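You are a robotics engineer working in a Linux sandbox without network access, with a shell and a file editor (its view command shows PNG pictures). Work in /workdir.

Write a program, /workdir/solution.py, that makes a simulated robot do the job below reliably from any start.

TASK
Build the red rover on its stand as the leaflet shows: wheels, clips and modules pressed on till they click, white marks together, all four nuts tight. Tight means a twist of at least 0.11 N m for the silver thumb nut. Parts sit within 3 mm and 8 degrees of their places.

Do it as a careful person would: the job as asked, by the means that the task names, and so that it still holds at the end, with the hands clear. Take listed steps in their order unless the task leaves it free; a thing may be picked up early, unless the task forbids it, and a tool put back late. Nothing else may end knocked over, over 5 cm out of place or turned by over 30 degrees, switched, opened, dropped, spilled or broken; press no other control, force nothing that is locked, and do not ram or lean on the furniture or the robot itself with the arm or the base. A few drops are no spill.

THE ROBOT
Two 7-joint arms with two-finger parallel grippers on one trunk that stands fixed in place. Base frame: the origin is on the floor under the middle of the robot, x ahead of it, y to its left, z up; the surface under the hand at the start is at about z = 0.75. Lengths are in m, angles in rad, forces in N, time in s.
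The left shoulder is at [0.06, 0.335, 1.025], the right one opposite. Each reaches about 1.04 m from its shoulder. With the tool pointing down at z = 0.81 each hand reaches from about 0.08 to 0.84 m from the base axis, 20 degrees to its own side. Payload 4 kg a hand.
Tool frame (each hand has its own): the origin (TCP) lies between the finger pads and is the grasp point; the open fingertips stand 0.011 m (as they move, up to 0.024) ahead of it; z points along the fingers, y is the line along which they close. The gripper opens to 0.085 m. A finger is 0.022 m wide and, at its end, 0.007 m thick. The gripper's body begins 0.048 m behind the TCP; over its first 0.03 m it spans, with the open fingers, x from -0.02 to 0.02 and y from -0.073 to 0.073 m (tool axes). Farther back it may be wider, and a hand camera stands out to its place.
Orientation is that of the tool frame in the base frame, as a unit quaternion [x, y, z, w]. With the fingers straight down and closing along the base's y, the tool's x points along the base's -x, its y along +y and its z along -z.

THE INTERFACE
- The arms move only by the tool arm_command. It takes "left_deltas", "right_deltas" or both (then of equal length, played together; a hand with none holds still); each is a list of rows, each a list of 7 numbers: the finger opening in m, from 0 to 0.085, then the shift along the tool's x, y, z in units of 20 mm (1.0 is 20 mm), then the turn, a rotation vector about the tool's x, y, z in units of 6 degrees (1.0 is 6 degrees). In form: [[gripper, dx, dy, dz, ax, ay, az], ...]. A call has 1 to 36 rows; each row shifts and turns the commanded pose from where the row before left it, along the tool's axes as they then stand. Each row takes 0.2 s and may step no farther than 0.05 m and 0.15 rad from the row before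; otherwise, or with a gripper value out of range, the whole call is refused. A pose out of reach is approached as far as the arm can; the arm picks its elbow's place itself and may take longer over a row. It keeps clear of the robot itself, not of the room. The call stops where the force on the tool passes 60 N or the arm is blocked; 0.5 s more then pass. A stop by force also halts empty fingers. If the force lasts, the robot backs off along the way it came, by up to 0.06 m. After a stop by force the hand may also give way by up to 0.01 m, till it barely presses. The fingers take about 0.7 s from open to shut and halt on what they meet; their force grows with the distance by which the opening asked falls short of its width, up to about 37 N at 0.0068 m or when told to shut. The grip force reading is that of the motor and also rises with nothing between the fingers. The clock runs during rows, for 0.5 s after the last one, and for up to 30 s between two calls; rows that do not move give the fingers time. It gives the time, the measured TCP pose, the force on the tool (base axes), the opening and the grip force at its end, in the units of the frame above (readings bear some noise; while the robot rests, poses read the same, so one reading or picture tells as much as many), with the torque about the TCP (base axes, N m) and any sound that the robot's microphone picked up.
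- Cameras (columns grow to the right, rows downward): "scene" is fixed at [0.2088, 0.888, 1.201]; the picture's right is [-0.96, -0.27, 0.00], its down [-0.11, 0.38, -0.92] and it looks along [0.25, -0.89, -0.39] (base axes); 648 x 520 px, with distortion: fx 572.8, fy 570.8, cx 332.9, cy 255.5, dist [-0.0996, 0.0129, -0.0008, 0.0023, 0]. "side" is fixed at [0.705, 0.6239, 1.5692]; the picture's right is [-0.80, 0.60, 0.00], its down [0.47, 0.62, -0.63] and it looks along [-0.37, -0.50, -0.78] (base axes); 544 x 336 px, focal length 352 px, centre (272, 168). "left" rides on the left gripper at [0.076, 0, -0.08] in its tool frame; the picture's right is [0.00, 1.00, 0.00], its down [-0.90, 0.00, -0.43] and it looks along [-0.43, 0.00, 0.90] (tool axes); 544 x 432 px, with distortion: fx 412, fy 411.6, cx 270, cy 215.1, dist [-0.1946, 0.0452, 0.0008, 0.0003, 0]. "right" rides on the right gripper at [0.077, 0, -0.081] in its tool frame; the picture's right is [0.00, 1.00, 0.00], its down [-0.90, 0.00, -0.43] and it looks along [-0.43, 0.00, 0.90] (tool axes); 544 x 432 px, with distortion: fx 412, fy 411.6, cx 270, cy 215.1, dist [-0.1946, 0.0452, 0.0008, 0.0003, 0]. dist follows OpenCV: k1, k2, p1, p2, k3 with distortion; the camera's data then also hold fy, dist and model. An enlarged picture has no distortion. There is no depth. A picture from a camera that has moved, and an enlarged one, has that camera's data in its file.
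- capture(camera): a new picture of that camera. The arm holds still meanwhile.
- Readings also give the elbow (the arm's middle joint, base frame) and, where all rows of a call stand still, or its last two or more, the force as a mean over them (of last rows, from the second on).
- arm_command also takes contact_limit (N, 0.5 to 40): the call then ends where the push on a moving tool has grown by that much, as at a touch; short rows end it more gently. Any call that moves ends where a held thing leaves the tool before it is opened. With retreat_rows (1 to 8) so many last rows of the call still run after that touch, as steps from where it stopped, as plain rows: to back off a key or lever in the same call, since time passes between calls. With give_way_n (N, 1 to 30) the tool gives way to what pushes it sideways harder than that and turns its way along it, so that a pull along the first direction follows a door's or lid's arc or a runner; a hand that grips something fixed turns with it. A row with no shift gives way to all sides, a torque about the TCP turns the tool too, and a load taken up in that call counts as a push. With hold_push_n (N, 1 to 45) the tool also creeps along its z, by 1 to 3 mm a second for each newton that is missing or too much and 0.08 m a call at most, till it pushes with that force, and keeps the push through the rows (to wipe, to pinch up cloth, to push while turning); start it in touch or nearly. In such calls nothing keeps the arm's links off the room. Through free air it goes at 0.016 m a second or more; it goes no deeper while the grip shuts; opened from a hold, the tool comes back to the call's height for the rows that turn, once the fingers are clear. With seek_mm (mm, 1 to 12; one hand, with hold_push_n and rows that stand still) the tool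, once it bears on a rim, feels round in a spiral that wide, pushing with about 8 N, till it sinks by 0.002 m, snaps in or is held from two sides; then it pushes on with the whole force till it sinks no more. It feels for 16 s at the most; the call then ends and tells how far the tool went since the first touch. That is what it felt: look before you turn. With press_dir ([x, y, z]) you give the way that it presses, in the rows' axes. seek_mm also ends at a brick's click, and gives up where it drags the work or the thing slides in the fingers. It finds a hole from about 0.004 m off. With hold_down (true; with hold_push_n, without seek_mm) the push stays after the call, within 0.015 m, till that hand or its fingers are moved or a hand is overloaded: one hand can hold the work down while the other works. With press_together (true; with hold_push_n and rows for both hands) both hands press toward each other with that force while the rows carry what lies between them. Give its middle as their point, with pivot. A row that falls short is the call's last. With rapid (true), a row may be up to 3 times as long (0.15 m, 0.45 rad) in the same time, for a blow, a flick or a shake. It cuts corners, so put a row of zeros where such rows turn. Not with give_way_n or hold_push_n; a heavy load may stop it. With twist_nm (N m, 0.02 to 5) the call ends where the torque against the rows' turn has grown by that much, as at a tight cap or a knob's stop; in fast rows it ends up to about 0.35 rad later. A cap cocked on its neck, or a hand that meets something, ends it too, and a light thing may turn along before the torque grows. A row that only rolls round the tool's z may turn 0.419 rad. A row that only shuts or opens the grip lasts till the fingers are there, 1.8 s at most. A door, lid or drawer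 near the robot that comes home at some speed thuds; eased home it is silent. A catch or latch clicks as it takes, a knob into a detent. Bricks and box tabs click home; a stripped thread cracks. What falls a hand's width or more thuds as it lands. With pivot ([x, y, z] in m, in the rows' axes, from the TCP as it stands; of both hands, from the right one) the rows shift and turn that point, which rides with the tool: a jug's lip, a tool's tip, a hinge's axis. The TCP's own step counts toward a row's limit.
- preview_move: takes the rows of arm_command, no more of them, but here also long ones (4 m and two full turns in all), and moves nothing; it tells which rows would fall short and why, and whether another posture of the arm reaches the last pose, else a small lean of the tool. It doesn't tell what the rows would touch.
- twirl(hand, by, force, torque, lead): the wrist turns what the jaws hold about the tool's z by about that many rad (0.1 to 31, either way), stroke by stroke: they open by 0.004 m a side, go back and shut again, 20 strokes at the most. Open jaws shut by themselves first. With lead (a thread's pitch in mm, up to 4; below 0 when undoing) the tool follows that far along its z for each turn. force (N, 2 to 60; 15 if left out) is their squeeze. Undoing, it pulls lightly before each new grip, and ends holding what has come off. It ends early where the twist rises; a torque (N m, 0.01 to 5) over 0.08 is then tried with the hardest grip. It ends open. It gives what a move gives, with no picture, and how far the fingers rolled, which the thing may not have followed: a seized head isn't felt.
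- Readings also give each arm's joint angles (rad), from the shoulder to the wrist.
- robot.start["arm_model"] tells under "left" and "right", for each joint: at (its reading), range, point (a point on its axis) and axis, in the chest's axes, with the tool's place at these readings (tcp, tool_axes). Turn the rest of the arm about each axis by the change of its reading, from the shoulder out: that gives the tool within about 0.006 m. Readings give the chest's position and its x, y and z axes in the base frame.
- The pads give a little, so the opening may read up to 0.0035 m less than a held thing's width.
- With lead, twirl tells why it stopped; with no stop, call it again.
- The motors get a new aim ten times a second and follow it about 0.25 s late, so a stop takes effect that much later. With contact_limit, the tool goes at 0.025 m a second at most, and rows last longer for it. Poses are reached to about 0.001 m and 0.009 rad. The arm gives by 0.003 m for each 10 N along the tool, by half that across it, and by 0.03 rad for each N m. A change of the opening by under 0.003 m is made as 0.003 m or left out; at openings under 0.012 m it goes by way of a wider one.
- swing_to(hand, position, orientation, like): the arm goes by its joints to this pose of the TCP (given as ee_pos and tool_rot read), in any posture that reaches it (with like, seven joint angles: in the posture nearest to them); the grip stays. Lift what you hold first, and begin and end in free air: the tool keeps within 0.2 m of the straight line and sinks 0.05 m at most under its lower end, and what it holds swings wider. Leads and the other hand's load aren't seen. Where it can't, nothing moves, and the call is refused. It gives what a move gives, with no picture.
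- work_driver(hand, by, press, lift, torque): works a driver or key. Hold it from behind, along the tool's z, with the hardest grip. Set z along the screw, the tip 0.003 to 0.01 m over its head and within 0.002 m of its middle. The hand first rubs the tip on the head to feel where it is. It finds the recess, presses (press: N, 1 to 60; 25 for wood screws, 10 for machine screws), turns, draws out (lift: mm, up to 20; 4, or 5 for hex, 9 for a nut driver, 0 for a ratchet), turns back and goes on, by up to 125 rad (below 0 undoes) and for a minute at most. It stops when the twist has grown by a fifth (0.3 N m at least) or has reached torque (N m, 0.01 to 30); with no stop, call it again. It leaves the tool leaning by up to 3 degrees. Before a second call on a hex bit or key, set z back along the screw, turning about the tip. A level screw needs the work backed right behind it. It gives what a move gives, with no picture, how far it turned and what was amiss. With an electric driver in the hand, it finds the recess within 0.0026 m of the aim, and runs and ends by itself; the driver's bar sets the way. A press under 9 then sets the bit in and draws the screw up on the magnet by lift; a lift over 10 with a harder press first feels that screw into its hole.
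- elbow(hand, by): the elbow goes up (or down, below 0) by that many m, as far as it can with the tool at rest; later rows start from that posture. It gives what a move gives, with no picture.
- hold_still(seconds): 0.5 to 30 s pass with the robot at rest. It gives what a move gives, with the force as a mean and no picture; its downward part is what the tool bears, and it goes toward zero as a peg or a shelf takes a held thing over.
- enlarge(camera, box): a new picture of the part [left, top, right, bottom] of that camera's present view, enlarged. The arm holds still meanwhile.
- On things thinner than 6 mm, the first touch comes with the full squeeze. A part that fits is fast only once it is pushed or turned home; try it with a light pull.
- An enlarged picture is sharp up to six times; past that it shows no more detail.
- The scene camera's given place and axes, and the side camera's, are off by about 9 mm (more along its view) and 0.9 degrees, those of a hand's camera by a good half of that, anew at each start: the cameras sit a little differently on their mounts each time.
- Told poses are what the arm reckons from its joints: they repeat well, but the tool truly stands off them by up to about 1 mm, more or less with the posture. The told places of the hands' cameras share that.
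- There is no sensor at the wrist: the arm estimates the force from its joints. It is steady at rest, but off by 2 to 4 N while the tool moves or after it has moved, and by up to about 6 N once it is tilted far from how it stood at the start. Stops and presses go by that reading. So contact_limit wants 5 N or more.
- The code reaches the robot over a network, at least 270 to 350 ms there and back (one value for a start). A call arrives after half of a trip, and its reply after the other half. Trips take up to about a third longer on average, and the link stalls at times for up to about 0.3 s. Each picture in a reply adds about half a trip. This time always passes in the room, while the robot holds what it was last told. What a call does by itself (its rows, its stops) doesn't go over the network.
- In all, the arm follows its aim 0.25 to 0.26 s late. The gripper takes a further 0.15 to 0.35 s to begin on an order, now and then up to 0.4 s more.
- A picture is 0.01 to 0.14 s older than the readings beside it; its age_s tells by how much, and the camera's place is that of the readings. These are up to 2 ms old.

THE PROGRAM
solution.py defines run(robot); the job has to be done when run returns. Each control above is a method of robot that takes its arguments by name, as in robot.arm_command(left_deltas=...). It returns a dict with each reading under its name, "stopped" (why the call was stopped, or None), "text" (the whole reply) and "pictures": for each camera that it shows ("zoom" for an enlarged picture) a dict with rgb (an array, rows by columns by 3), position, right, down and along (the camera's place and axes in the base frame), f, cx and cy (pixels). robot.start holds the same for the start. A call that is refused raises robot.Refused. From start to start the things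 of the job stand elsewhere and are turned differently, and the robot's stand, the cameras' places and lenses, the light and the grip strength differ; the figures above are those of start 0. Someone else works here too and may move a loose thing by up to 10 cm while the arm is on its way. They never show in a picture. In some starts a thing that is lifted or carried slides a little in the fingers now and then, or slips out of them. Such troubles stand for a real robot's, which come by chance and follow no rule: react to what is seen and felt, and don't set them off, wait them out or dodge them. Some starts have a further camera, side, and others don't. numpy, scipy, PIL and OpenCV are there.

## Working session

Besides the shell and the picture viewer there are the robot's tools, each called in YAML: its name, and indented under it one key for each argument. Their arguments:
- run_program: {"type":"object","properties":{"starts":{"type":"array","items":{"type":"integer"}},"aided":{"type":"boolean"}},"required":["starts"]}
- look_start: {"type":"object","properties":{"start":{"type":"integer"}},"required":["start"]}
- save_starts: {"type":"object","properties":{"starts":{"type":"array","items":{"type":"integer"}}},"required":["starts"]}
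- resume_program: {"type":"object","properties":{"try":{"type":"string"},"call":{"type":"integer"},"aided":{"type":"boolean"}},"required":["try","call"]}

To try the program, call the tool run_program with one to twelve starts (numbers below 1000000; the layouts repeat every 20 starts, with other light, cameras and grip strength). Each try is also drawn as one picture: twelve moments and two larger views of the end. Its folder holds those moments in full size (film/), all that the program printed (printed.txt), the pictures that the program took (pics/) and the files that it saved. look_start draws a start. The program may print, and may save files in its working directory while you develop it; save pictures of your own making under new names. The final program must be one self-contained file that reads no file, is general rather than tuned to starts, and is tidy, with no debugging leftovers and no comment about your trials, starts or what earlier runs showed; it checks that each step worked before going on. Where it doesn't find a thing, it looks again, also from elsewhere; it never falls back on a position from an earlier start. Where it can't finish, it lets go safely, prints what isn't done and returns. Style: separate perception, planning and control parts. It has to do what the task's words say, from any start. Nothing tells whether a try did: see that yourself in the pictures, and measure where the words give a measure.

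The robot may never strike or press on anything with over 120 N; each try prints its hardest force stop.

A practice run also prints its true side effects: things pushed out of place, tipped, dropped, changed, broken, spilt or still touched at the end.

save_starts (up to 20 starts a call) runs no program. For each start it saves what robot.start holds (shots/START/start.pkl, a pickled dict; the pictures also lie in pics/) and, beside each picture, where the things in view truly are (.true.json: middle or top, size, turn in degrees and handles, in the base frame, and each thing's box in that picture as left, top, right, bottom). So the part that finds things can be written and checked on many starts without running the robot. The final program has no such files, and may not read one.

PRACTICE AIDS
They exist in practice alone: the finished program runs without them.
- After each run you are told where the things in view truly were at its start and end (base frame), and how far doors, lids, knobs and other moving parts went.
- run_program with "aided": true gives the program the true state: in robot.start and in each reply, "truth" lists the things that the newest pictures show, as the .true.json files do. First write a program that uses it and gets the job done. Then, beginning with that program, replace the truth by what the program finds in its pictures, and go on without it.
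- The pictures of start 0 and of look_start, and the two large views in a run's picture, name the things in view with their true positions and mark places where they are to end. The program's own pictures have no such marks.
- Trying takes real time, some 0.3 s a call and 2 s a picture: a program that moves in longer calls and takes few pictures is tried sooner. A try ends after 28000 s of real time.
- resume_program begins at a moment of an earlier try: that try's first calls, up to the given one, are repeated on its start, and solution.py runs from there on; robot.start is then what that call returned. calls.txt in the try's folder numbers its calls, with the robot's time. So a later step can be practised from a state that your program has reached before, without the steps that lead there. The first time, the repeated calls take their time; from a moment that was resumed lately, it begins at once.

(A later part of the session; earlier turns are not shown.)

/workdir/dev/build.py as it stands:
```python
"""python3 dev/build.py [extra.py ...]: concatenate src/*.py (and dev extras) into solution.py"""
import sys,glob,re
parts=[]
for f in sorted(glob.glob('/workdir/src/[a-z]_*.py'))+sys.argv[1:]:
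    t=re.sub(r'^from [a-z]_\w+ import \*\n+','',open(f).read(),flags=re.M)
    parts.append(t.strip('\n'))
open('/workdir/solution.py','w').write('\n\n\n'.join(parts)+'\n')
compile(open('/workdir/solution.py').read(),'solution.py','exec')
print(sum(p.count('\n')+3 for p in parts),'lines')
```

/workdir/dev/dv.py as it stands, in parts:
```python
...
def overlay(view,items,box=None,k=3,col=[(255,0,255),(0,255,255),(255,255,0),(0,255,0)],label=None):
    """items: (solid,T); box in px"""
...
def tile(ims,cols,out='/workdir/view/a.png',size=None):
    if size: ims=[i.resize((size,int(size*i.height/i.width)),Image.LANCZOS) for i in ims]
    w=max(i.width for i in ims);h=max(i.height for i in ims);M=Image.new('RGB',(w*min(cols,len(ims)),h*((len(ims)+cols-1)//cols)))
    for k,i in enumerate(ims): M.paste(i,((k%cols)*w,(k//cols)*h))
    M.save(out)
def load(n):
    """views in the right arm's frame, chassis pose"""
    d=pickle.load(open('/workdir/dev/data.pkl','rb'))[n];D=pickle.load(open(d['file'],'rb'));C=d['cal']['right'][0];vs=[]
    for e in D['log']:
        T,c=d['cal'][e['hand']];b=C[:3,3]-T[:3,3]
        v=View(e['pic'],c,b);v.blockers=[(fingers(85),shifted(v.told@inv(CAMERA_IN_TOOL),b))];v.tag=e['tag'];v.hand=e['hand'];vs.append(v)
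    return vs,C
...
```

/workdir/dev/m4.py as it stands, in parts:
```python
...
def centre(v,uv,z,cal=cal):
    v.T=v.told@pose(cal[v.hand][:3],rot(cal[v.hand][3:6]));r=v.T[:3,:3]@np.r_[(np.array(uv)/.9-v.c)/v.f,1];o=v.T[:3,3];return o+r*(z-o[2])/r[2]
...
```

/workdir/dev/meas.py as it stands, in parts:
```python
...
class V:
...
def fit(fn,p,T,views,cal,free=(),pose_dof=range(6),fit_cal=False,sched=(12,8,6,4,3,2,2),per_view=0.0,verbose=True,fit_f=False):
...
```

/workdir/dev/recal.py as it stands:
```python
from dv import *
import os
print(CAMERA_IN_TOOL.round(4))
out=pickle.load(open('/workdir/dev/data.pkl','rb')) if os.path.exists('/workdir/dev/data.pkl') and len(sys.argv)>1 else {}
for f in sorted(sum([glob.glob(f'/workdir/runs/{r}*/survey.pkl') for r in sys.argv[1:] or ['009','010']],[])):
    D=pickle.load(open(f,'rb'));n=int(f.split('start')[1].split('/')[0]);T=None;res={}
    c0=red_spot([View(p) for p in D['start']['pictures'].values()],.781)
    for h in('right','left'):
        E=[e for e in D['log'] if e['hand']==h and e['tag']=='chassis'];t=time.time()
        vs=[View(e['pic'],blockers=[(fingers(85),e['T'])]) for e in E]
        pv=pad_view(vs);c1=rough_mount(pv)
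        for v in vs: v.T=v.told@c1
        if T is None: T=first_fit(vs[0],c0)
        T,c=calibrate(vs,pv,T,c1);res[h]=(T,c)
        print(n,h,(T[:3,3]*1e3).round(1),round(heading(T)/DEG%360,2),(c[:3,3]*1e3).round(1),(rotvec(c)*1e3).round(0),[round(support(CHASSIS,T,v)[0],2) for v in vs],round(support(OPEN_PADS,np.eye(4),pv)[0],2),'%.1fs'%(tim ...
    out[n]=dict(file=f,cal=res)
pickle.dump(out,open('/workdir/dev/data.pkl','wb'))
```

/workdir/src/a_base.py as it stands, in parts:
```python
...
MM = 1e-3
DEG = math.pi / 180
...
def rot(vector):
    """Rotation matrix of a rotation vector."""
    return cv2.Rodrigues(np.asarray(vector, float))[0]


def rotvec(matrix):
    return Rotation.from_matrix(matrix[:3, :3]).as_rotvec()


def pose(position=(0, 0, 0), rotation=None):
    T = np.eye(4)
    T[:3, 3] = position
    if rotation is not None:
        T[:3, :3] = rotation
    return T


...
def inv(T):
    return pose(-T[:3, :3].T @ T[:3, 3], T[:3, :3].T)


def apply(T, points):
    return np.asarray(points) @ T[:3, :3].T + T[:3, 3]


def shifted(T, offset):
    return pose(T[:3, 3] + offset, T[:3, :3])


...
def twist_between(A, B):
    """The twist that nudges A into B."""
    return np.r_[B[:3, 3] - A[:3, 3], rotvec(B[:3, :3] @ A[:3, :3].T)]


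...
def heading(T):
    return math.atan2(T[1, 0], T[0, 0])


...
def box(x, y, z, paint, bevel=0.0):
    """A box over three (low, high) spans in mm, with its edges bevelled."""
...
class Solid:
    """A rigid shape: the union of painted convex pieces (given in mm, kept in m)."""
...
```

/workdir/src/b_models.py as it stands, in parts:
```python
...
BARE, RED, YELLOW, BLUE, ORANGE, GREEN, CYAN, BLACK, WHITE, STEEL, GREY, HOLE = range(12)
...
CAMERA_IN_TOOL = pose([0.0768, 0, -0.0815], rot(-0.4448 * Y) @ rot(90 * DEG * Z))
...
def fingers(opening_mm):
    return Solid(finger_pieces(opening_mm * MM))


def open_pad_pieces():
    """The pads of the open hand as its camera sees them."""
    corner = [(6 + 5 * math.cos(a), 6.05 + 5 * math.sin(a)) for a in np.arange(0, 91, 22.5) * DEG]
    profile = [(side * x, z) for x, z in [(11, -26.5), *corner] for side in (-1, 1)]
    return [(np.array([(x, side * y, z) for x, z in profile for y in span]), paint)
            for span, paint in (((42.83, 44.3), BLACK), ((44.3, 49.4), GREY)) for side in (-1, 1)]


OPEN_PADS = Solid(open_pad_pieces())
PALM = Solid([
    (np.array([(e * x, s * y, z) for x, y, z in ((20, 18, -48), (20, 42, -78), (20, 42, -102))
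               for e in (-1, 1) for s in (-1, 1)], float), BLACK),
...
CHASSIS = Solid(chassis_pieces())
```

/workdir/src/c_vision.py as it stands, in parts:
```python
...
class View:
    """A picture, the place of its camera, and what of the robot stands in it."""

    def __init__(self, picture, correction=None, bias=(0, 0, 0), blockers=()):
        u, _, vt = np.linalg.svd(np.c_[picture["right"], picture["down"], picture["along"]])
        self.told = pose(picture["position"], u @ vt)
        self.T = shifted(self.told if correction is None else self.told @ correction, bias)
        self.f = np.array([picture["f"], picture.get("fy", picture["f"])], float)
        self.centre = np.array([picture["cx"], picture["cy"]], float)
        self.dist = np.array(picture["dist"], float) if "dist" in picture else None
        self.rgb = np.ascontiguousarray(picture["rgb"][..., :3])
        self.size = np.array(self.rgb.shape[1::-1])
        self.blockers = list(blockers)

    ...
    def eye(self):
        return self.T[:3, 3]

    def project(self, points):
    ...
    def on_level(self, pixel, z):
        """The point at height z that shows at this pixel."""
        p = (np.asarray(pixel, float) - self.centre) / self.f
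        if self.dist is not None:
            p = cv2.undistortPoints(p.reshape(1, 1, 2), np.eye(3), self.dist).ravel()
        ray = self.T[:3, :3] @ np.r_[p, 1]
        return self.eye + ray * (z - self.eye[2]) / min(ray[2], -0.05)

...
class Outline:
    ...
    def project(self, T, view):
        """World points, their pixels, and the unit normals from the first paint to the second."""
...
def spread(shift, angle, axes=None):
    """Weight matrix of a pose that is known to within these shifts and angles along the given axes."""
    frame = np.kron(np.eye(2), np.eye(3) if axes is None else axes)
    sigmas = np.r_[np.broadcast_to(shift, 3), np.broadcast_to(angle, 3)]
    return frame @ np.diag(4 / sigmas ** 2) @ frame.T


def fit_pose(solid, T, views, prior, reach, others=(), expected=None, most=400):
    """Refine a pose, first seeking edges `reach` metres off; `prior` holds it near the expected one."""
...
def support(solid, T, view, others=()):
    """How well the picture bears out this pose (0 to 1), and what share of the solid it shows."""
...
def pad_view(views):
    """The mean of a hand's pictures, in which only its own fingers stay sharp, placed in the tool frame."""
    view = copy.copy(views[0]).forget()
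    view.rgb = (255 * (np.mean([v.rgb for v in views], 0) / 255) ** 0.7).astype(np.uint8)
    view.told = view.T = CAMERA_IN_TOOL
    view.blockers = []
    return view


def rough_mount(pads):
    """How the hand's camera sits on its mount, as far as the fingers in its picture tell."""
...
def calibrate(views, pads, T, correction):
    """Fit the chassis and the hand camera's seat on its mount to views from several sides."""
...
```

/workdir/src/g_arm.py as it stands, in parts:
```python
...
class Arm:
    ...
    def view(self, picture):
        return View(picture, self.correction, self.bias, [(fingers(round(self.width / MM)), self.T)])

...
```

View /workdir/view/a.png

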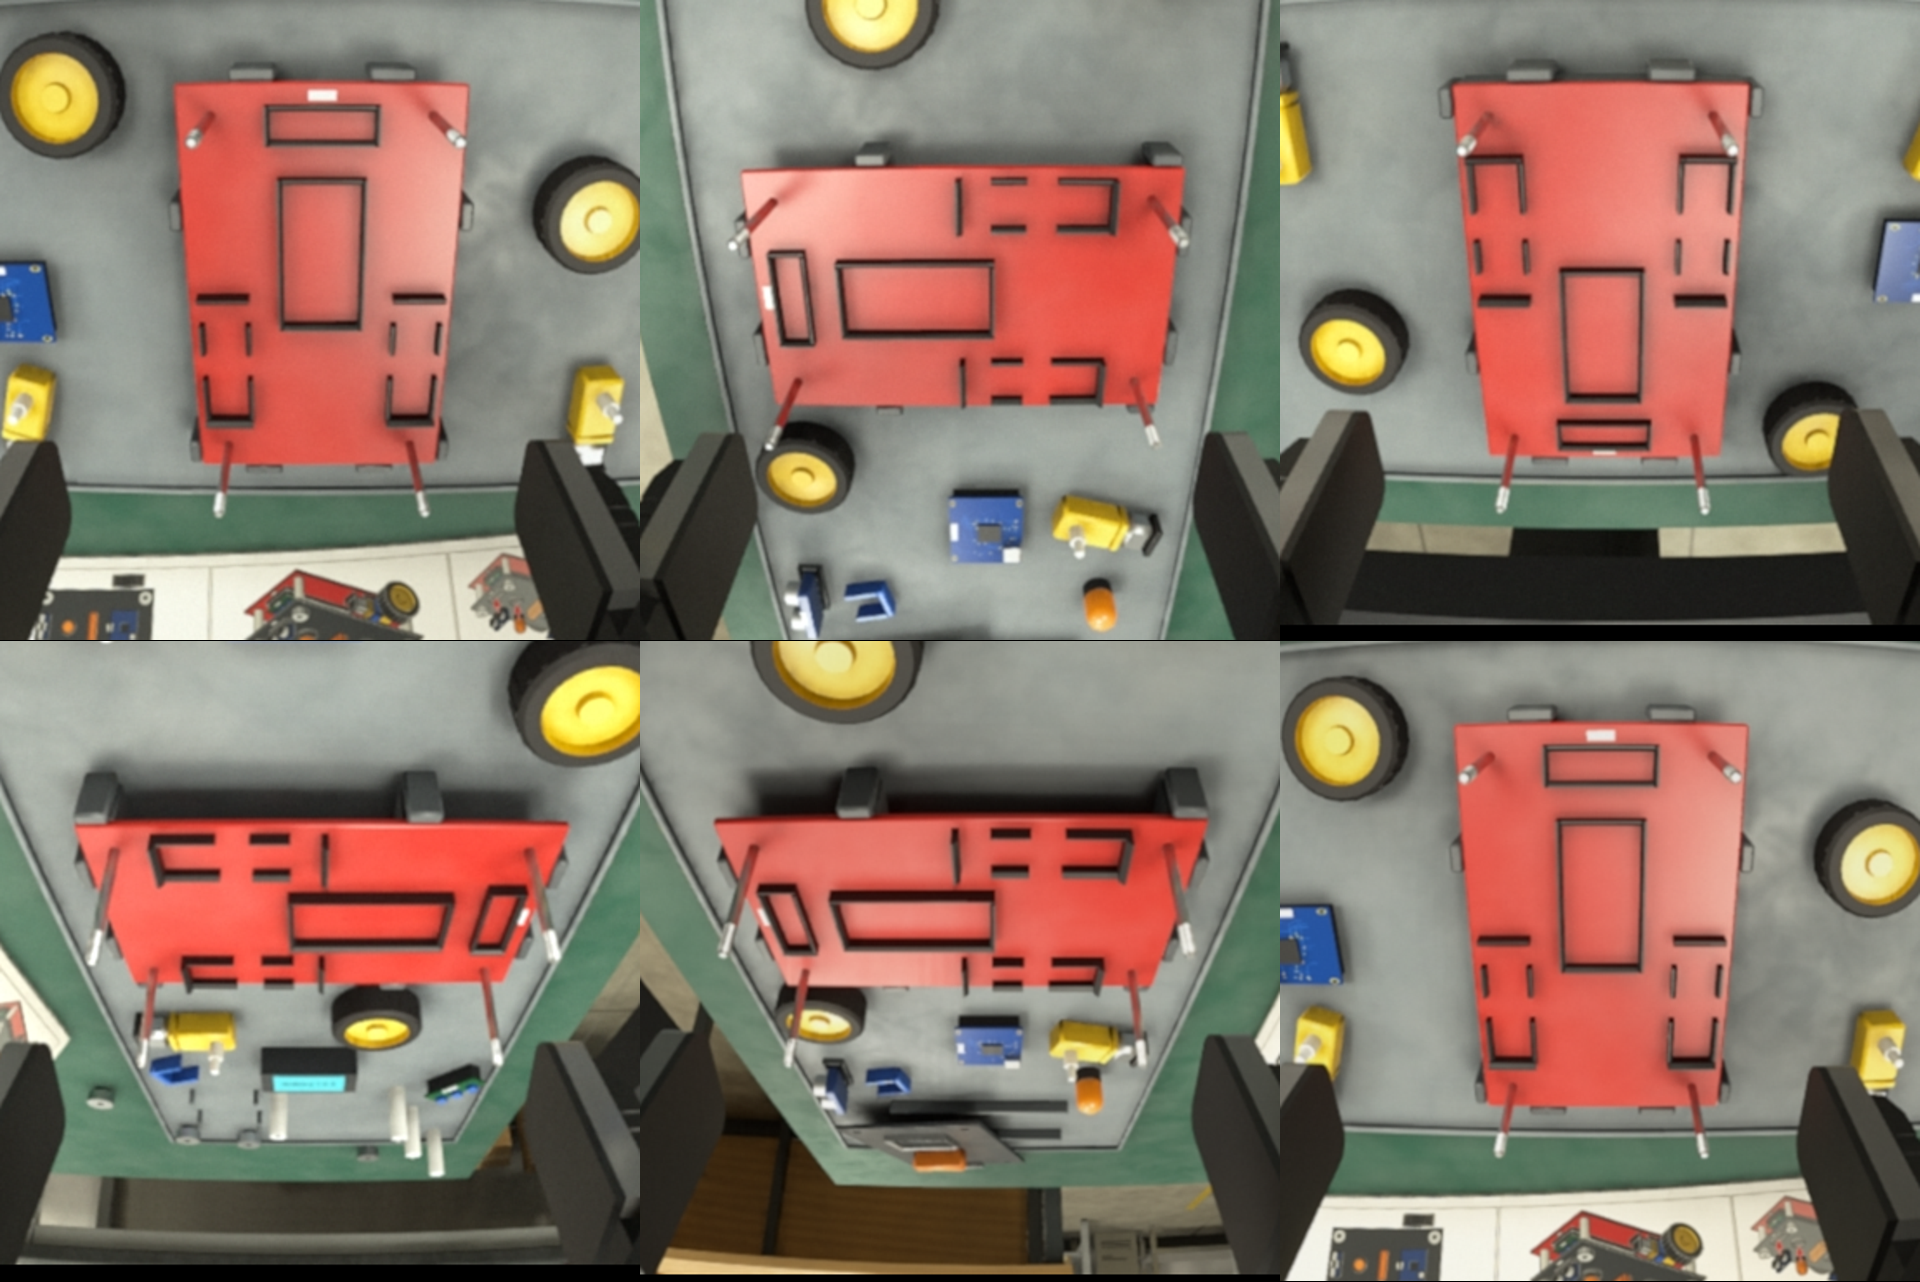

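```bash
cd /workdir/dev; export OMP_NUM_THREADS=1; cat > t10.py <<'E'
from dv import *
D=pickle.load(open('/workdir/runs/009_start0/survey.pkl','rb'));h='left'
E=[e for e in D['log'] if e['hand']==h and e['tag']=='chassis']
vs=[View(e['pic'],blockers=[(fingers(85),e['T'])]) for e in E]
pv=pad_view(vs);c=rough_mount(pv);print(c[:3,3]*1e3,rotvec(c));pv.T=pv.told@c;print(support(OPEN_PADS,np.eye(4),pv))
ims=[overlay(pv,[(OPEN_PADS,np.eye(4))],(0,270,544,432),3)]
T=D['cal']['right'][0]
for i in range(4):
    T,c=calibrate(vs,pv,T,c);print(T[:3,3]*1e3,heading(T)/DEG,c[:3,3]*1e3,rotvec(c),support(OPEN_PADS,np.eye(4),pv),[round(support(CHASSIS,T,v)[0],2) for v in vs])
ims+=[overlay(pv,[(OPEN_PADS,np.eye(4))],(0,270,544,432),3)]
tile(ims,1)
E
python3 t10.py
```

```text
[  3.407  -0.568 -13.178] [-0.     0.    -0.002]
(0.6006086690987649, 1.0)
[458.924 -30.559 779.38 ] 179.87951948995885 [  2.138  -0.989 -13.072] [-0.003  0.008 -0.009] (0.6337666851759206, 1.0) [0.47, 0.66, 0.48, 0.61]
[458.925 -30.56  779.38 ] 179.88173820618547 [  2.137  -0.988 -13.071] [-0.003  0.008 -0.009] (0.6341529180808179, 1.0) [0.47, 0.66, 0.48, 0.61]
[458.926 -30.557 779.386] 179.88414052788846 [  2.139  -0.991 -13.071] [-0.003  0.008 -0.009] (0.6341586237270375, 1.0) [0.47, 0.66, 0.48, 0.61]
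[458.925 -30.56  779.38 ] 179.88012945504843 [  2.144  -0.991 -13.072] [-0.003  0.008 -0.009] (0.6343439037497803, 1.0) [0.47, 0.66, 0.48, 0.61]
```

View /workdir/view/a.png

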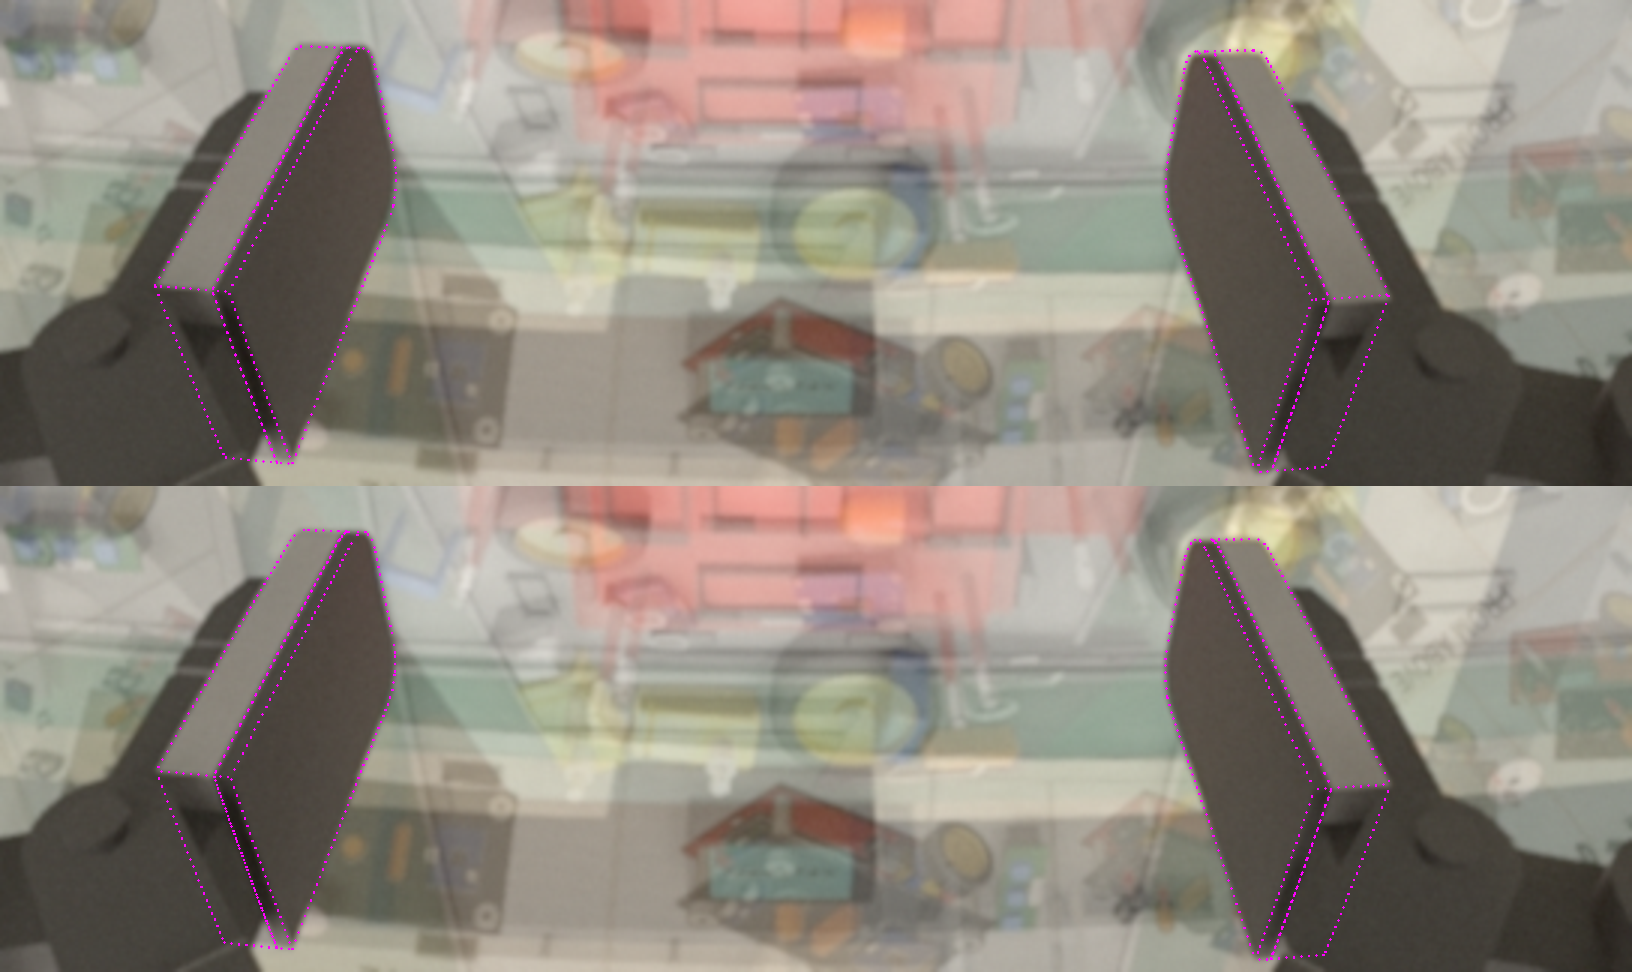

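```bash
cd /workdir; export OMP_NUM_THREADS=1
python3 - <<'E'
p='/workdir/src/c_vision.py';t=open(p).read()
t=t.replace("    view.blockers = []\n    return view","    view.blockers = [(PAD_LINKS, np.eye(4))]\n    return view")
open(p,'w').write(t)
p='/workdir/src/b_models.py';t=open(p).read()
t=t.replace("OPEN_PADS = Solid(open_pad_pieces())\n","OPEN_PADS = Solid(open_pad_pieces())\nPAD_LINKS = Solid([box((-14, 12), (s * 36, s * 60), (-45, -27.5), BLACK) for s in (-1, 1)])\n")
open(p,'w').write(t)
E
python3 dev/build.py dev/x1.py; cd dev; python3 t10.py | head -3;  python3 recal.py | cut -c1-120
```

```text
972 lines
[  3.414  -0.595 -13.089] [-0.     0.    -0.002]
(0.6995277284451132, 0.6470588235294118)
[458.926 -30.568 779.261] 179.85750848578914 [  2.18   -1.034 -12.959] [-0.003  0.008 -0.009] (0.7350676297142222, 0.6470588235294118) [0.46, 0.66, 0.48, 0.61]
[[ 0.    -0.903 -0.43   0.077]
 [ 1.     0.     0.     0.   ]
 [ 0.    -0.43   0.903 -0.082]
 [ 0.     0.     0.     1.   ]]
0 right [460. -32. 780.] 180.0 [-0.1 -1.4 -5.4] [-3.  6. -4.] [0.68, 0.62, 0.71, 0.61] 0.76 3.9s
0 left [458.9 -30.6 779.3] 179.86 [  2.2  -1.  -13. ] [-3.  8. -9.] [0.46, 0.66, 0.48, 0.61] 0.73 3.2s
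4 right [411.6  20.5 780.2] 180.03 [0.4 6.1 2.2] [-1. -4.  3.] [0.66, 0.64, 0.69, 0.57] 0.71 4.0s
4 left [411.1  19.3 781.3] 180.07 [-3.9 -0.8 -0.5] [ 4. 14. -4.] [0.66, 0.69, 0.68, 0.68] 0.76 3.3s
1 right [459.4 -31.3 780.7] 180.08 [ 2.4 -4.4 -8.6] [6. 2. 3.] [0.69, 0.65, 0.7, 0.63] 0.74 4.1s
1 left [459.4 -30.5 781.4] 179.95 [7.2 2.  1.3] [-3. -3. -1.] [0.61, 0.68, 0.68, 0.63] 0.76 3.4s
10 right [410.2   1.3 780. ] 180.06 [-1.4 -1.2 -8. ] [10. -6.  0.] [0.69, 0.66, 0.7, 0.58] 0.73 4.1s
10 left [410.1   0.3 780.9] 179.99 [-1.5 -1.2  1.9] [-2. -9. -6.] [0.59, 0.69, 0.65, 0.65] 0.73 3.2s
2 right [460.  -78.7 780.1] 180.04 [-3.9  5.9  0.5] [5. 6. 1.] [0.72, 0.68, 0.72, 0.62] 0.75 4.1s
2 left [459.7 -80.3 781.1] 180.0 [ 0.1  1.4 -4.7] [-6. -6. -9.] [0.62, 0.69, 0.65, 0.67] 0.74 3.1s
3 right [458.9 -29.3 780.5] 180.05 [-1.4 -1.3 -7.2] [ -3.  -3. -10.] [0.72, 0.68, 0.74, 0.66] 0.76 3.9s
3 left [459.4 -31.2 781.1] 179.94 [3.7 3.3 4. ] [7. 1. 4.] [0.59, 0.68, 0.71, 0.67] 0.74 3.1s
5 right [ 560.4 -129.2  779.9] 180.08 [-2.9 -3.1 -9.2] [ 3. 13.  7.] [0.66, 0.63, 0.64, 0.58] 0.72 3.8s
5 left [ 559.8 -130.3  780.6] 179.99 [1.1 0.4 0.4] [ 8. -4.  6.] [0.62, 0.68, 0.67, 0.69] 0.75 3.0s
6 right [411.6 -79.2 780.2] 179.93 [-2.8 -1.8 -0.4] [-3.  2.  1.] [0.68, 0.66, 0.69, 0.58] 0.73 3.7s
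6 left [410.4 -80.1 780.8] 180.02 [-0.9 -3.7  3.1] [ 6. -1.  3.] [0.63, 0.7, 0.69, 0.59] 0.76 3.1s
7 right [ 412.  -129.9  780.3] 180.03 [-7.   1.5 -4.5] [-3. -2. -1.] [0.68, 0.67, 0.7, 0.6] 0.77 4.0s
7 left [ 410.7 -130.1  781.4] 180.06 [-0.3  0.4  5.9] [8. 6. 2.] [0.61, 0.69, 0.72, 0.7] 0.77 3.1s
8 right [ 510.5 -181.3  780.4] 180.02 [ 4.9 -1.4 -5.9] [10. -4.  4.] [0.68, 0.67, 0.7, 0.61] 0.74 3.9s
8 left [ 510.4 -180.4  780.8] 179.98 [ 1.2 -4.6 -6.4] [-9.  0.  7.] [0.62, 0.7, 0.69, 0.67] 0.75 3.0s
9 right [ 409.2 -129.3  780.1] 180.03 [-6.4 -2.4  5.9] [0. 3. 1.] [0.65, 0.67, 0.72, 0.57] 0.75 3.8s
9 left [ 409.7 -129.4  780.9] 179.99 [ 7.   0.8 -1.9] [ 2.  6. -0.] [0.6, 0.71, 0.74, 0.7] 0.77 3.1s
```

```bash
cd /workdir/dev; export OMP_NUM_THREADS=1; cat > t11.py <<'E'
from dv import *
data=pickle.load(open('data.pkl','rb'))
R={m:[] for m in('told','T','T0','reg')}
for n,d in data.items():
    D=pickle.load(open(d['file'],'rb'))
    for h in('right','left'):
        A=[e for e in D['log'] if e['hand']==h];E=[e for e in A if e['tag']=='chassis'];line=f'{n} {h[0]} '
        M=np.vstack([np.c_[e['T'][:3,:3],np.eye(3)] for e in A]);b=np.concatenate([e['pic']['position']-e['T'][:3,3] for e in A]);x=np.linalg.lstsq(M,b,rcond=None)[0]
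        line+=str((x*1e3).round(1))
        for m in R:
            vs=[View(e['pic'],blockers=[(fingers(85),e['T'])]) for e in E]
            for v,e in zip(vs,E):
                Rt=(v.told@inv(CAMERA_IN_TOOL))[:3,:3]
                if m in('T','T0'): v.told=pose(e[m][:3,3],Rt)@CAMERA_IN_TOOL
                if m=='reg': v.told=shifted(v.told,-x[3:]-Rt@(x[:3]-CAMERA_IN_TOOL[:3,3]))
            T,c=calibrate(vs,pad_view(vs),*d['cal'][h])
            res=[twist_between(T,fit_pose(CHASSIS,T,[v],spread(.01,[.001,.001,.01],),.002))[:3] for v in vs]
            res=[r@v.T[:3,:2] for r,v in zip(res,vs)]
            R[m].append((np.sqrt(np.mean(np.square(res)))*1e3,*((T[:3,3]*1e3-[0,0,1]+5)%10-5),heading(T)/DEG%360-180));line+=f' {m} {R[m][-1][0]:.2f}'
        print(line)
for m in R: print(m,np.mean(R[m][::2],0),np.std(R[m][::2],0),np.mean(R[m][1::2],0),np.std(R[m][1::2],0))
E
python3 t11.py
```

```text
0 r [ 76.8  -0.1 -81.5  -0.1  -1.3  -0.2] told 0.13 T 0.15 T0 0.15 reg 0.14
0 l [ 76.3  -0.1 -80.   -0.   -0.3   1.1] told 0.34 T 0.20 T0 0.25 reg 0.19
4 r [ 76.9   0.  -81.6   1.2   0.6  -0.2] told 0.21 T 0.21 T0 0.19 reg 0.21
4 l [ 76.9   0.  -81.6   0.2   0.2   0.7] told 0.16 T 0.20 T0 0.26 reg 0.15
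1 r [ 76.9   0.1 -81.6  -0.4  -1.6  -0.4] told 0.10 T 0.10 T0 0.07 reg 0.12
1 l [ 76.9  -0.1 -81.1  -0.1  -0.4   1.3] told 0.12 T 0.11 T0 0.14 reg 0.10
10 r [ 76.9   0.  -81.5  -0.1   1.1  -0.2] told 0.17 T 0.16 T0 0.17 reg 0.18
10 l [ 76.9  -0.  -81.7   0.    0.3   0.4] told 0.11 T 0.13 T0 0.19 reg 0.13
2 r [ 76.8  -0.  -81.7   0.1   1.5  -0.4] told 0.07 T 0.09 T0 0.13 reg 0.08
2 l [ 76.9  -0.1 -81.   -0.1   0.4   1.3] told 0.19 T 0.21 T0 0.15 reg 0.17
3 r [ 76.9   0.  -81.4  -1.1  -0.2  -0.1] told 0.18 T 0.15 T0 0.21 reg 0.18
3 l [ 77.   -0.1 -81.4  -0.4   0.    0.9] told 0.17 T 0.17 T0 0.17 reg 0.17
5 r [ 76.9  -0.  -81.8   0.6   1.3  -0.6] told 0.19 T 0.12 T0 0.16 reg 0.21
5 l [ 76.9  -0.1 -81.6   0.1   0.4   0.8] told 0.17 T 0.24 T0 0.30 reg 0.18
6 r [ 76.8   0.  -81.6   0.6   1.4  -0.3] told 0.19 T 0.18 T0 0.15 reg 0.19
6 l [ 76.9  -0.  -81.1  -0.1   0.4   1.3] told 0.14 T 0.16 T0 0.15 reg 0.12
7 r [ 77.    0.  -81.7   1.6   0.1  -0.4] told 0.16 T 0.17 T0 0.16 reg 0.17
7 l [ 76.8  -0.1 -81.4   0.4   0.2   1.1] told 0.11 T 0.14 T0 0.23 reg 0.12
8 r [ 76.9  -0.  -81.9   0.2  -1.2  -0.5] told 0.13 T 0.18 T0 0.11 reg 0.15
8 l [ 76.9  -0.1 -81.2   0.1  -0.2   1.2] told 0.21 T 0.18 T0 0.15 reg 0.18
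9 r [ 76.9  -0.  -81.8  -0.3   1.1  -0.5] told 0.30 T 0.23 T0 0.24 reg 0.33
9 l [ 77.   -0.1 -81.6  -0.1   0.3   0.6] told 0.10 T 0.09 T0 0.18 reg 0.09
told [ 0.167  0.341  0.13  -0.78   0.031] [0.058 0.979 1.093 0.222 0.039] [ 0.166 -0.036 -0.31  -0.12  -0.014] [0.065 0.609 0.46  0.569 0.054]
T [ 0.158  0.144 -0.124 -0.559  0.03 ] [0.042 0.375 0.456 0.241 0.04 ] [ 0.165 -0.089 -0.371 -0.867 -0.02 ] [0.044 0.467 0.373 0.282 0.059]
T0 [ 0.16   0.088 -0.139 -0.612  0.012] [0.043 0.405 0.444 0.238 0.037] [ 0.197 -0.147 -0.429 -0.909 -0.017] [0.053 0.483 0.385 0.286 0.06 ]
reg [ 0.178  0.148 -0.093 -0.576  0.034] [0.061 0.396 0.438 0.21  0.046] [ 0.146 -0.048 -0.402 -0.861 -0.024] [0.034 0.501 0.422 0.284 0.06 ]
```

```bash
cd /workdir; export OMP_NUM_THREADS=1
python3 - <<'E'
p='/workdir/src/c_vision.py';t=open(p).read()
a=t.index('    def __init__(self, picture');b=t.index('        self.f = np.array')
t=t[:a]+'''    def __init__(self, picture, position=None, correction=None, blockers=()):
        u, _, vt = np.linalg.svd(np.c_[picture["right"], picture["down"], picture["along"]])
        self.told = pose(picture["position"] if position is None else position, u @ vt)
        self.T = self.told if correction is None else self.told @ correction
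'''+t[b:]
open(p,'w').write(t)
p='/workdir/dev/dv.py';t=open(p).read()
t=t.replace("v=View(e['pic'],c,b);v.blockers=[(fingers(85),shifted(v.told@inv(CAMERA_IN_TOOL),b))]","v=mkview(e,c,b)")
t+='''def mkview(e,c=None,b=0):
    R=(View(e['pic']).told@inv(CAMERA_IN_TOOL))[:3,:3];T=pose(e['T'][:3,3]+b,R)
    return View(e['pic'],apply(T,CAMERA_IN_TOOL[:3,3]),c,[(fingers(85),T)])
'''
open(p,'w').write(t)
p='/workdir/dev/recal.py';t=open(p).read()
t=t.replace("View(e['pic'],blockers=[(fingers(85),e['T'])])","mkview(e)").replace("print(CAMERA_IN_TOOL.round(4))\n","");open(p,'w').write(t)
E
python3 dev/build.py dev/x1.py; cd dev; python3 recal.py | cut -c1-50 | head -30 | paste - - 
cat > t12.py <<'E'
from dv import *
ims=[]
for n in range(11):
    vs,C=load(n);v=[v for v in vs if v.tag=='leaflet'][0];ims.append(overlay(v,[],None,.85,label=str(n)))
    if n==0: print([apply(inv(C),v.on_level(p,.752))*1e3 for p in((128,127),(438,140))], v.eye)
tile(ims,4)
E
python3 t12.py; python3 - <<'E'
import pickle
L=pickle.load(open('/workdir/runs/006_start5/log.pkl','rb'))
import numpy as np
e=[e for e in L if e['tag']=='sonar'][0];print({k:v for k,v in e['pic'].items() if k!='rgb'},e['T'][:3,:3]@[-.4303,0,.9027])
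E
```

```text
972 lines
0 right [460.1 -30.8 780.2] 179.98 [-0.1 -1.4 -5.4	0 left [459.  -30.  779.6] 179.85 [  2.2  -1.3 -12
4 right [410.4  19.8 780.2] 180.02 [0.5 6.1 2.1] [	4 left [410.7  19.1 780.5] 180.07 [-3.9 -0.8 -0.6]
1 right [459.9 -29.8 781. ] 180.08 [ 2.4 -4.4 -8.6	1 left [459.4 -30.  780.5] 179.91 [7.3 2.  1.3] [-
10 right [410.3   0.2 780.3] 180.08 [-1.5 -1.3 -8.	10 left [409.9  -0.1 780. ] 179.99 [-1.5 -1.1  1.9
2 right [459.9 -79.9 780.5] 180.02 [-3.8  5.9  0.5	2 left [459.9 -80.5 780.2] 180.0 [ 0.1  1.4 -4.7] 
3 right [460.  -29.1 780.7] 180.06 [-1.5 -1.2 -7.2	3 left [459.6 -31.1 780.4] 179.94 [3.7 3.3 4. ] [7
5 right [ 559.8 -130.4  780.3] 180.07 [-2.9 -3.1 -	5 left [ 559.7 -130.5  779.9] 180.0 [1.1 0.4 0.3] 
6 right [411.1 -80.6 780.4] 179.95 [-2.8 -1.8 -0.4	6 left [410.4 -80.4 779.9] 180.04 [-1.  -3.7  3.1]
7 right [ 410.3 -130.1  780.4] 180.05 [-7.1  1.6 -	7 left [ 410.3 -130.3  780.4] 180.04 [-0.3  0.4  5
8 right [ 510.3 -180.2  780.7] 180.02 [ 4.9 -1.4 -	8 left [ 510.2 -180.2  779.9] 179.98 [ 1.2 -4.6 -6
9 right [ 409.5 -130.4  780.2] 180.0 [-6.3 -2.4  5	9 left [ 409.9 -129.9  780.1] 179.96 [ 7.1  0.8 -2
[array([-173.861,  220.668,  -28.262]), array([-194.351, -199.128,  -27.978])] [ 0.267 -0.064  1.149]
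{'position': array([ 0.3819, -0.14  ,  0.9324]), 'right': array([0.8646, 0.5024, 0.0012]), 'down': array([ 0.2869, -0.4957,  0.8197]), 'along': array([ 0.4124, -0.7085, -0.5728]), 'f': 1795.4, 'cx': 278.6, 'cy': 215.8, 'age_s': 0.015} [ 0.41302797 -0.70709481 -0.57397753]
```

View /workdir/view/a.png

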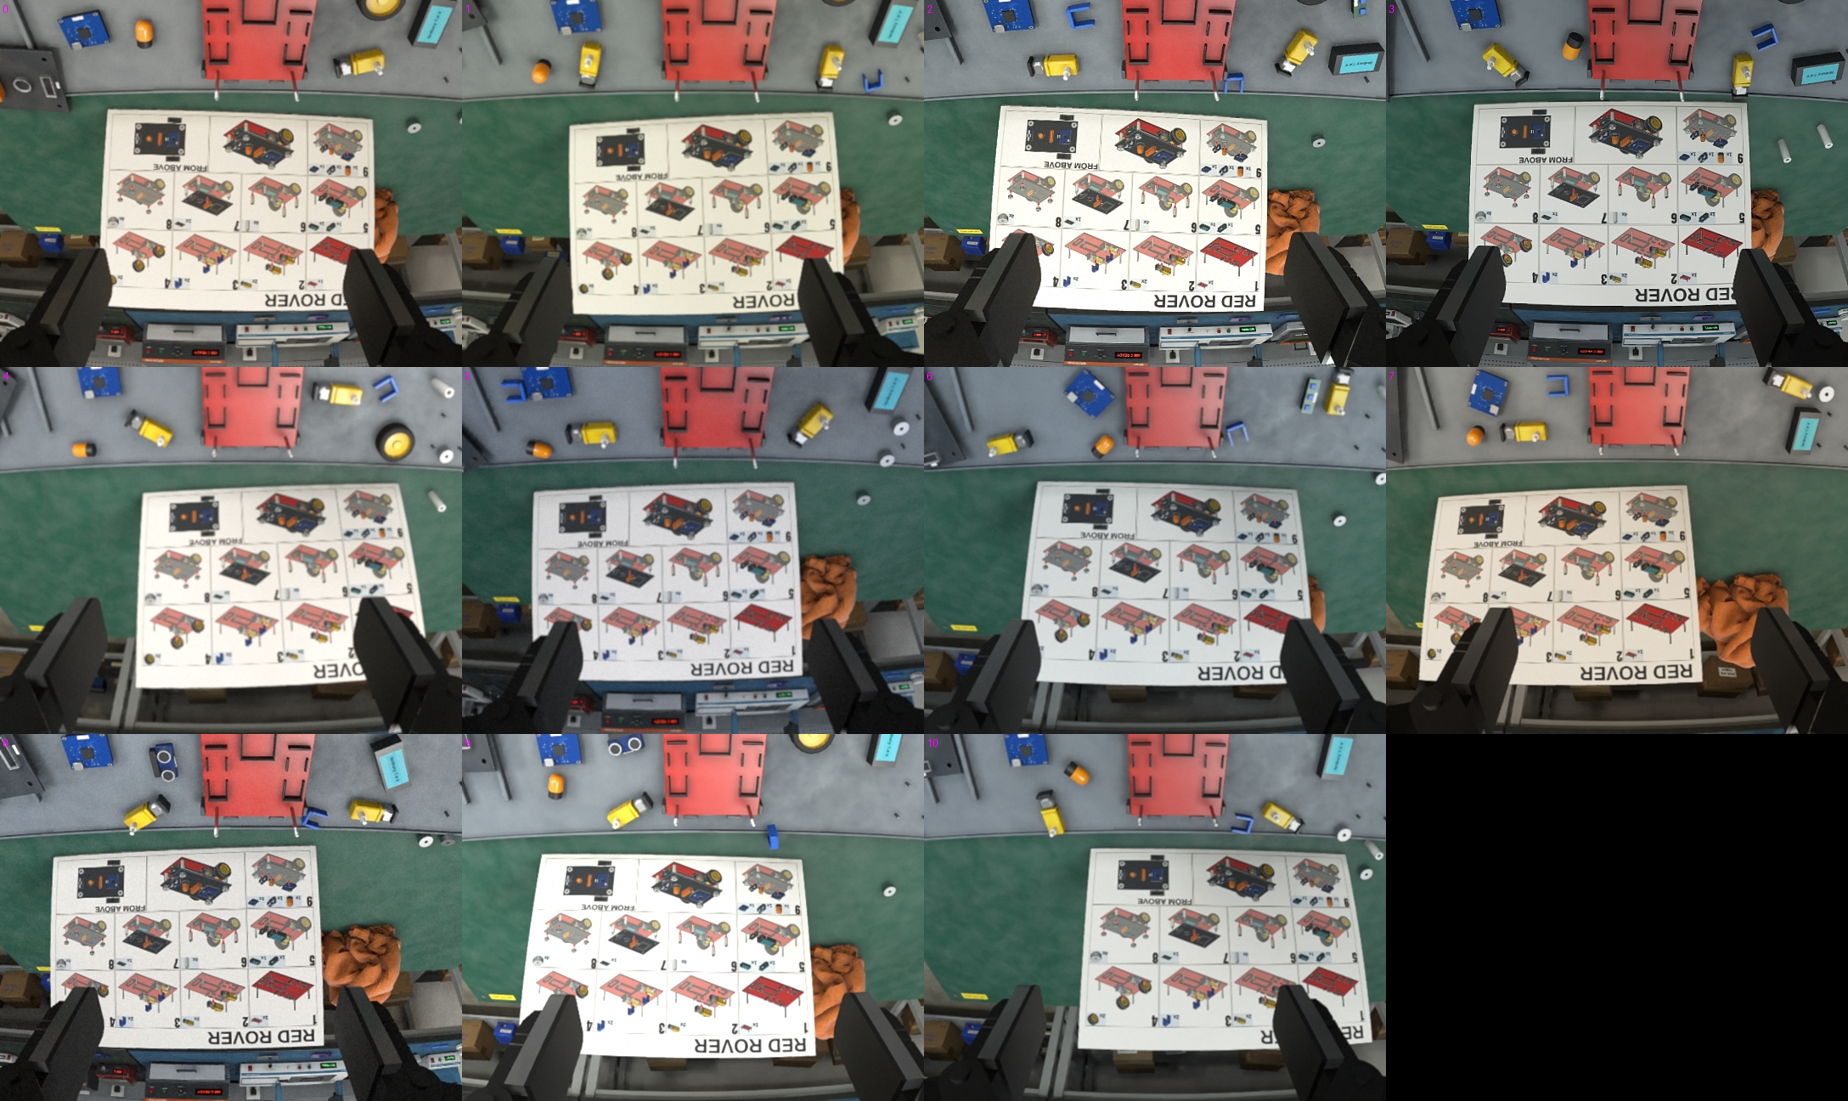

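```bash
cd /workdir/dev; export OMP_NUM_THREADS=1; cat > m7.py <<'E'
from meas import *
import dv
vs,C=dv.load(0);cal={'h':np.zeros(7)};views=[]
for v in vs:
    T=inv(C)@v.T
    views.append(V(dict(hand='h',pic=dict(rgb=v.rgb,position=T[:3,3],right=T[:3,0],down=T[:3,1],along=T[:3,2],f=v.f[0],fy=v.f[1],cx=v.centre[0],cy=v.centre[1],dist=v.dist))))
v=[v for v in vs if v.tag=='leaflet'][0]
for a in(45,50,55,60,65):
    top=np.array([-184-297*math.cos(a*DEG),10,-28+297*math.sin(a*DEG)]);print(a,v.project(apply(C,top*MM)))
def board(p): return [(np.array([(x,s*p['w'],z) for s in(-1,1) for x,z in((0,p['z0']),(-3,p['z0']-1),(-p['d'],p['h']),(-p['d']-3,p['h']-1))]),WHITE)]
for a in(55,60):
    p=dict(w=210,z0=2,d=297*math.cos(a*DEG),h=2+297*math.sin(a*DEG))
    vv=[x for x,v in zip(views,vs) if v.tag=='leaflet' or (v.tag=='survey' and v.T[0,2]>0)]
    p,T=fit(board,p,pose([-.184,.0108,-.030],rot([0,0,-.049])),vv,cal,free=list(p),pose_dof=[0,1,5],per_view=.7,sched=(14,12,10,8,6,4,3,3,2,2,2)*2)
E
python3 m7.py
```

```text
45 [284.761 340.14 ]
50 [285.428 348.005]
55 [286.172 354.994]
60 [287.    360.947]
65 [287.921 365.673]
board pos [-0.183  0.011 -0.03 ] rv [ 0.    0.   -2.56] rms [0.47 0.28 0.27 0.34 0.72 0.4  0.31]
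{'w': 211.94, 'z0': 4.18, 'd': 165.33, 'h': 261.04}
board pos [-0.182  0.012 -0.03 ] rv [-0.    0.   -2.51] rms [0.51 0.21 0.11 0.17 0.62 0.37 0.27]
{'w': 210.05, 'z0': 5.02, 'd': 149.07, 'h': 265.48}
```

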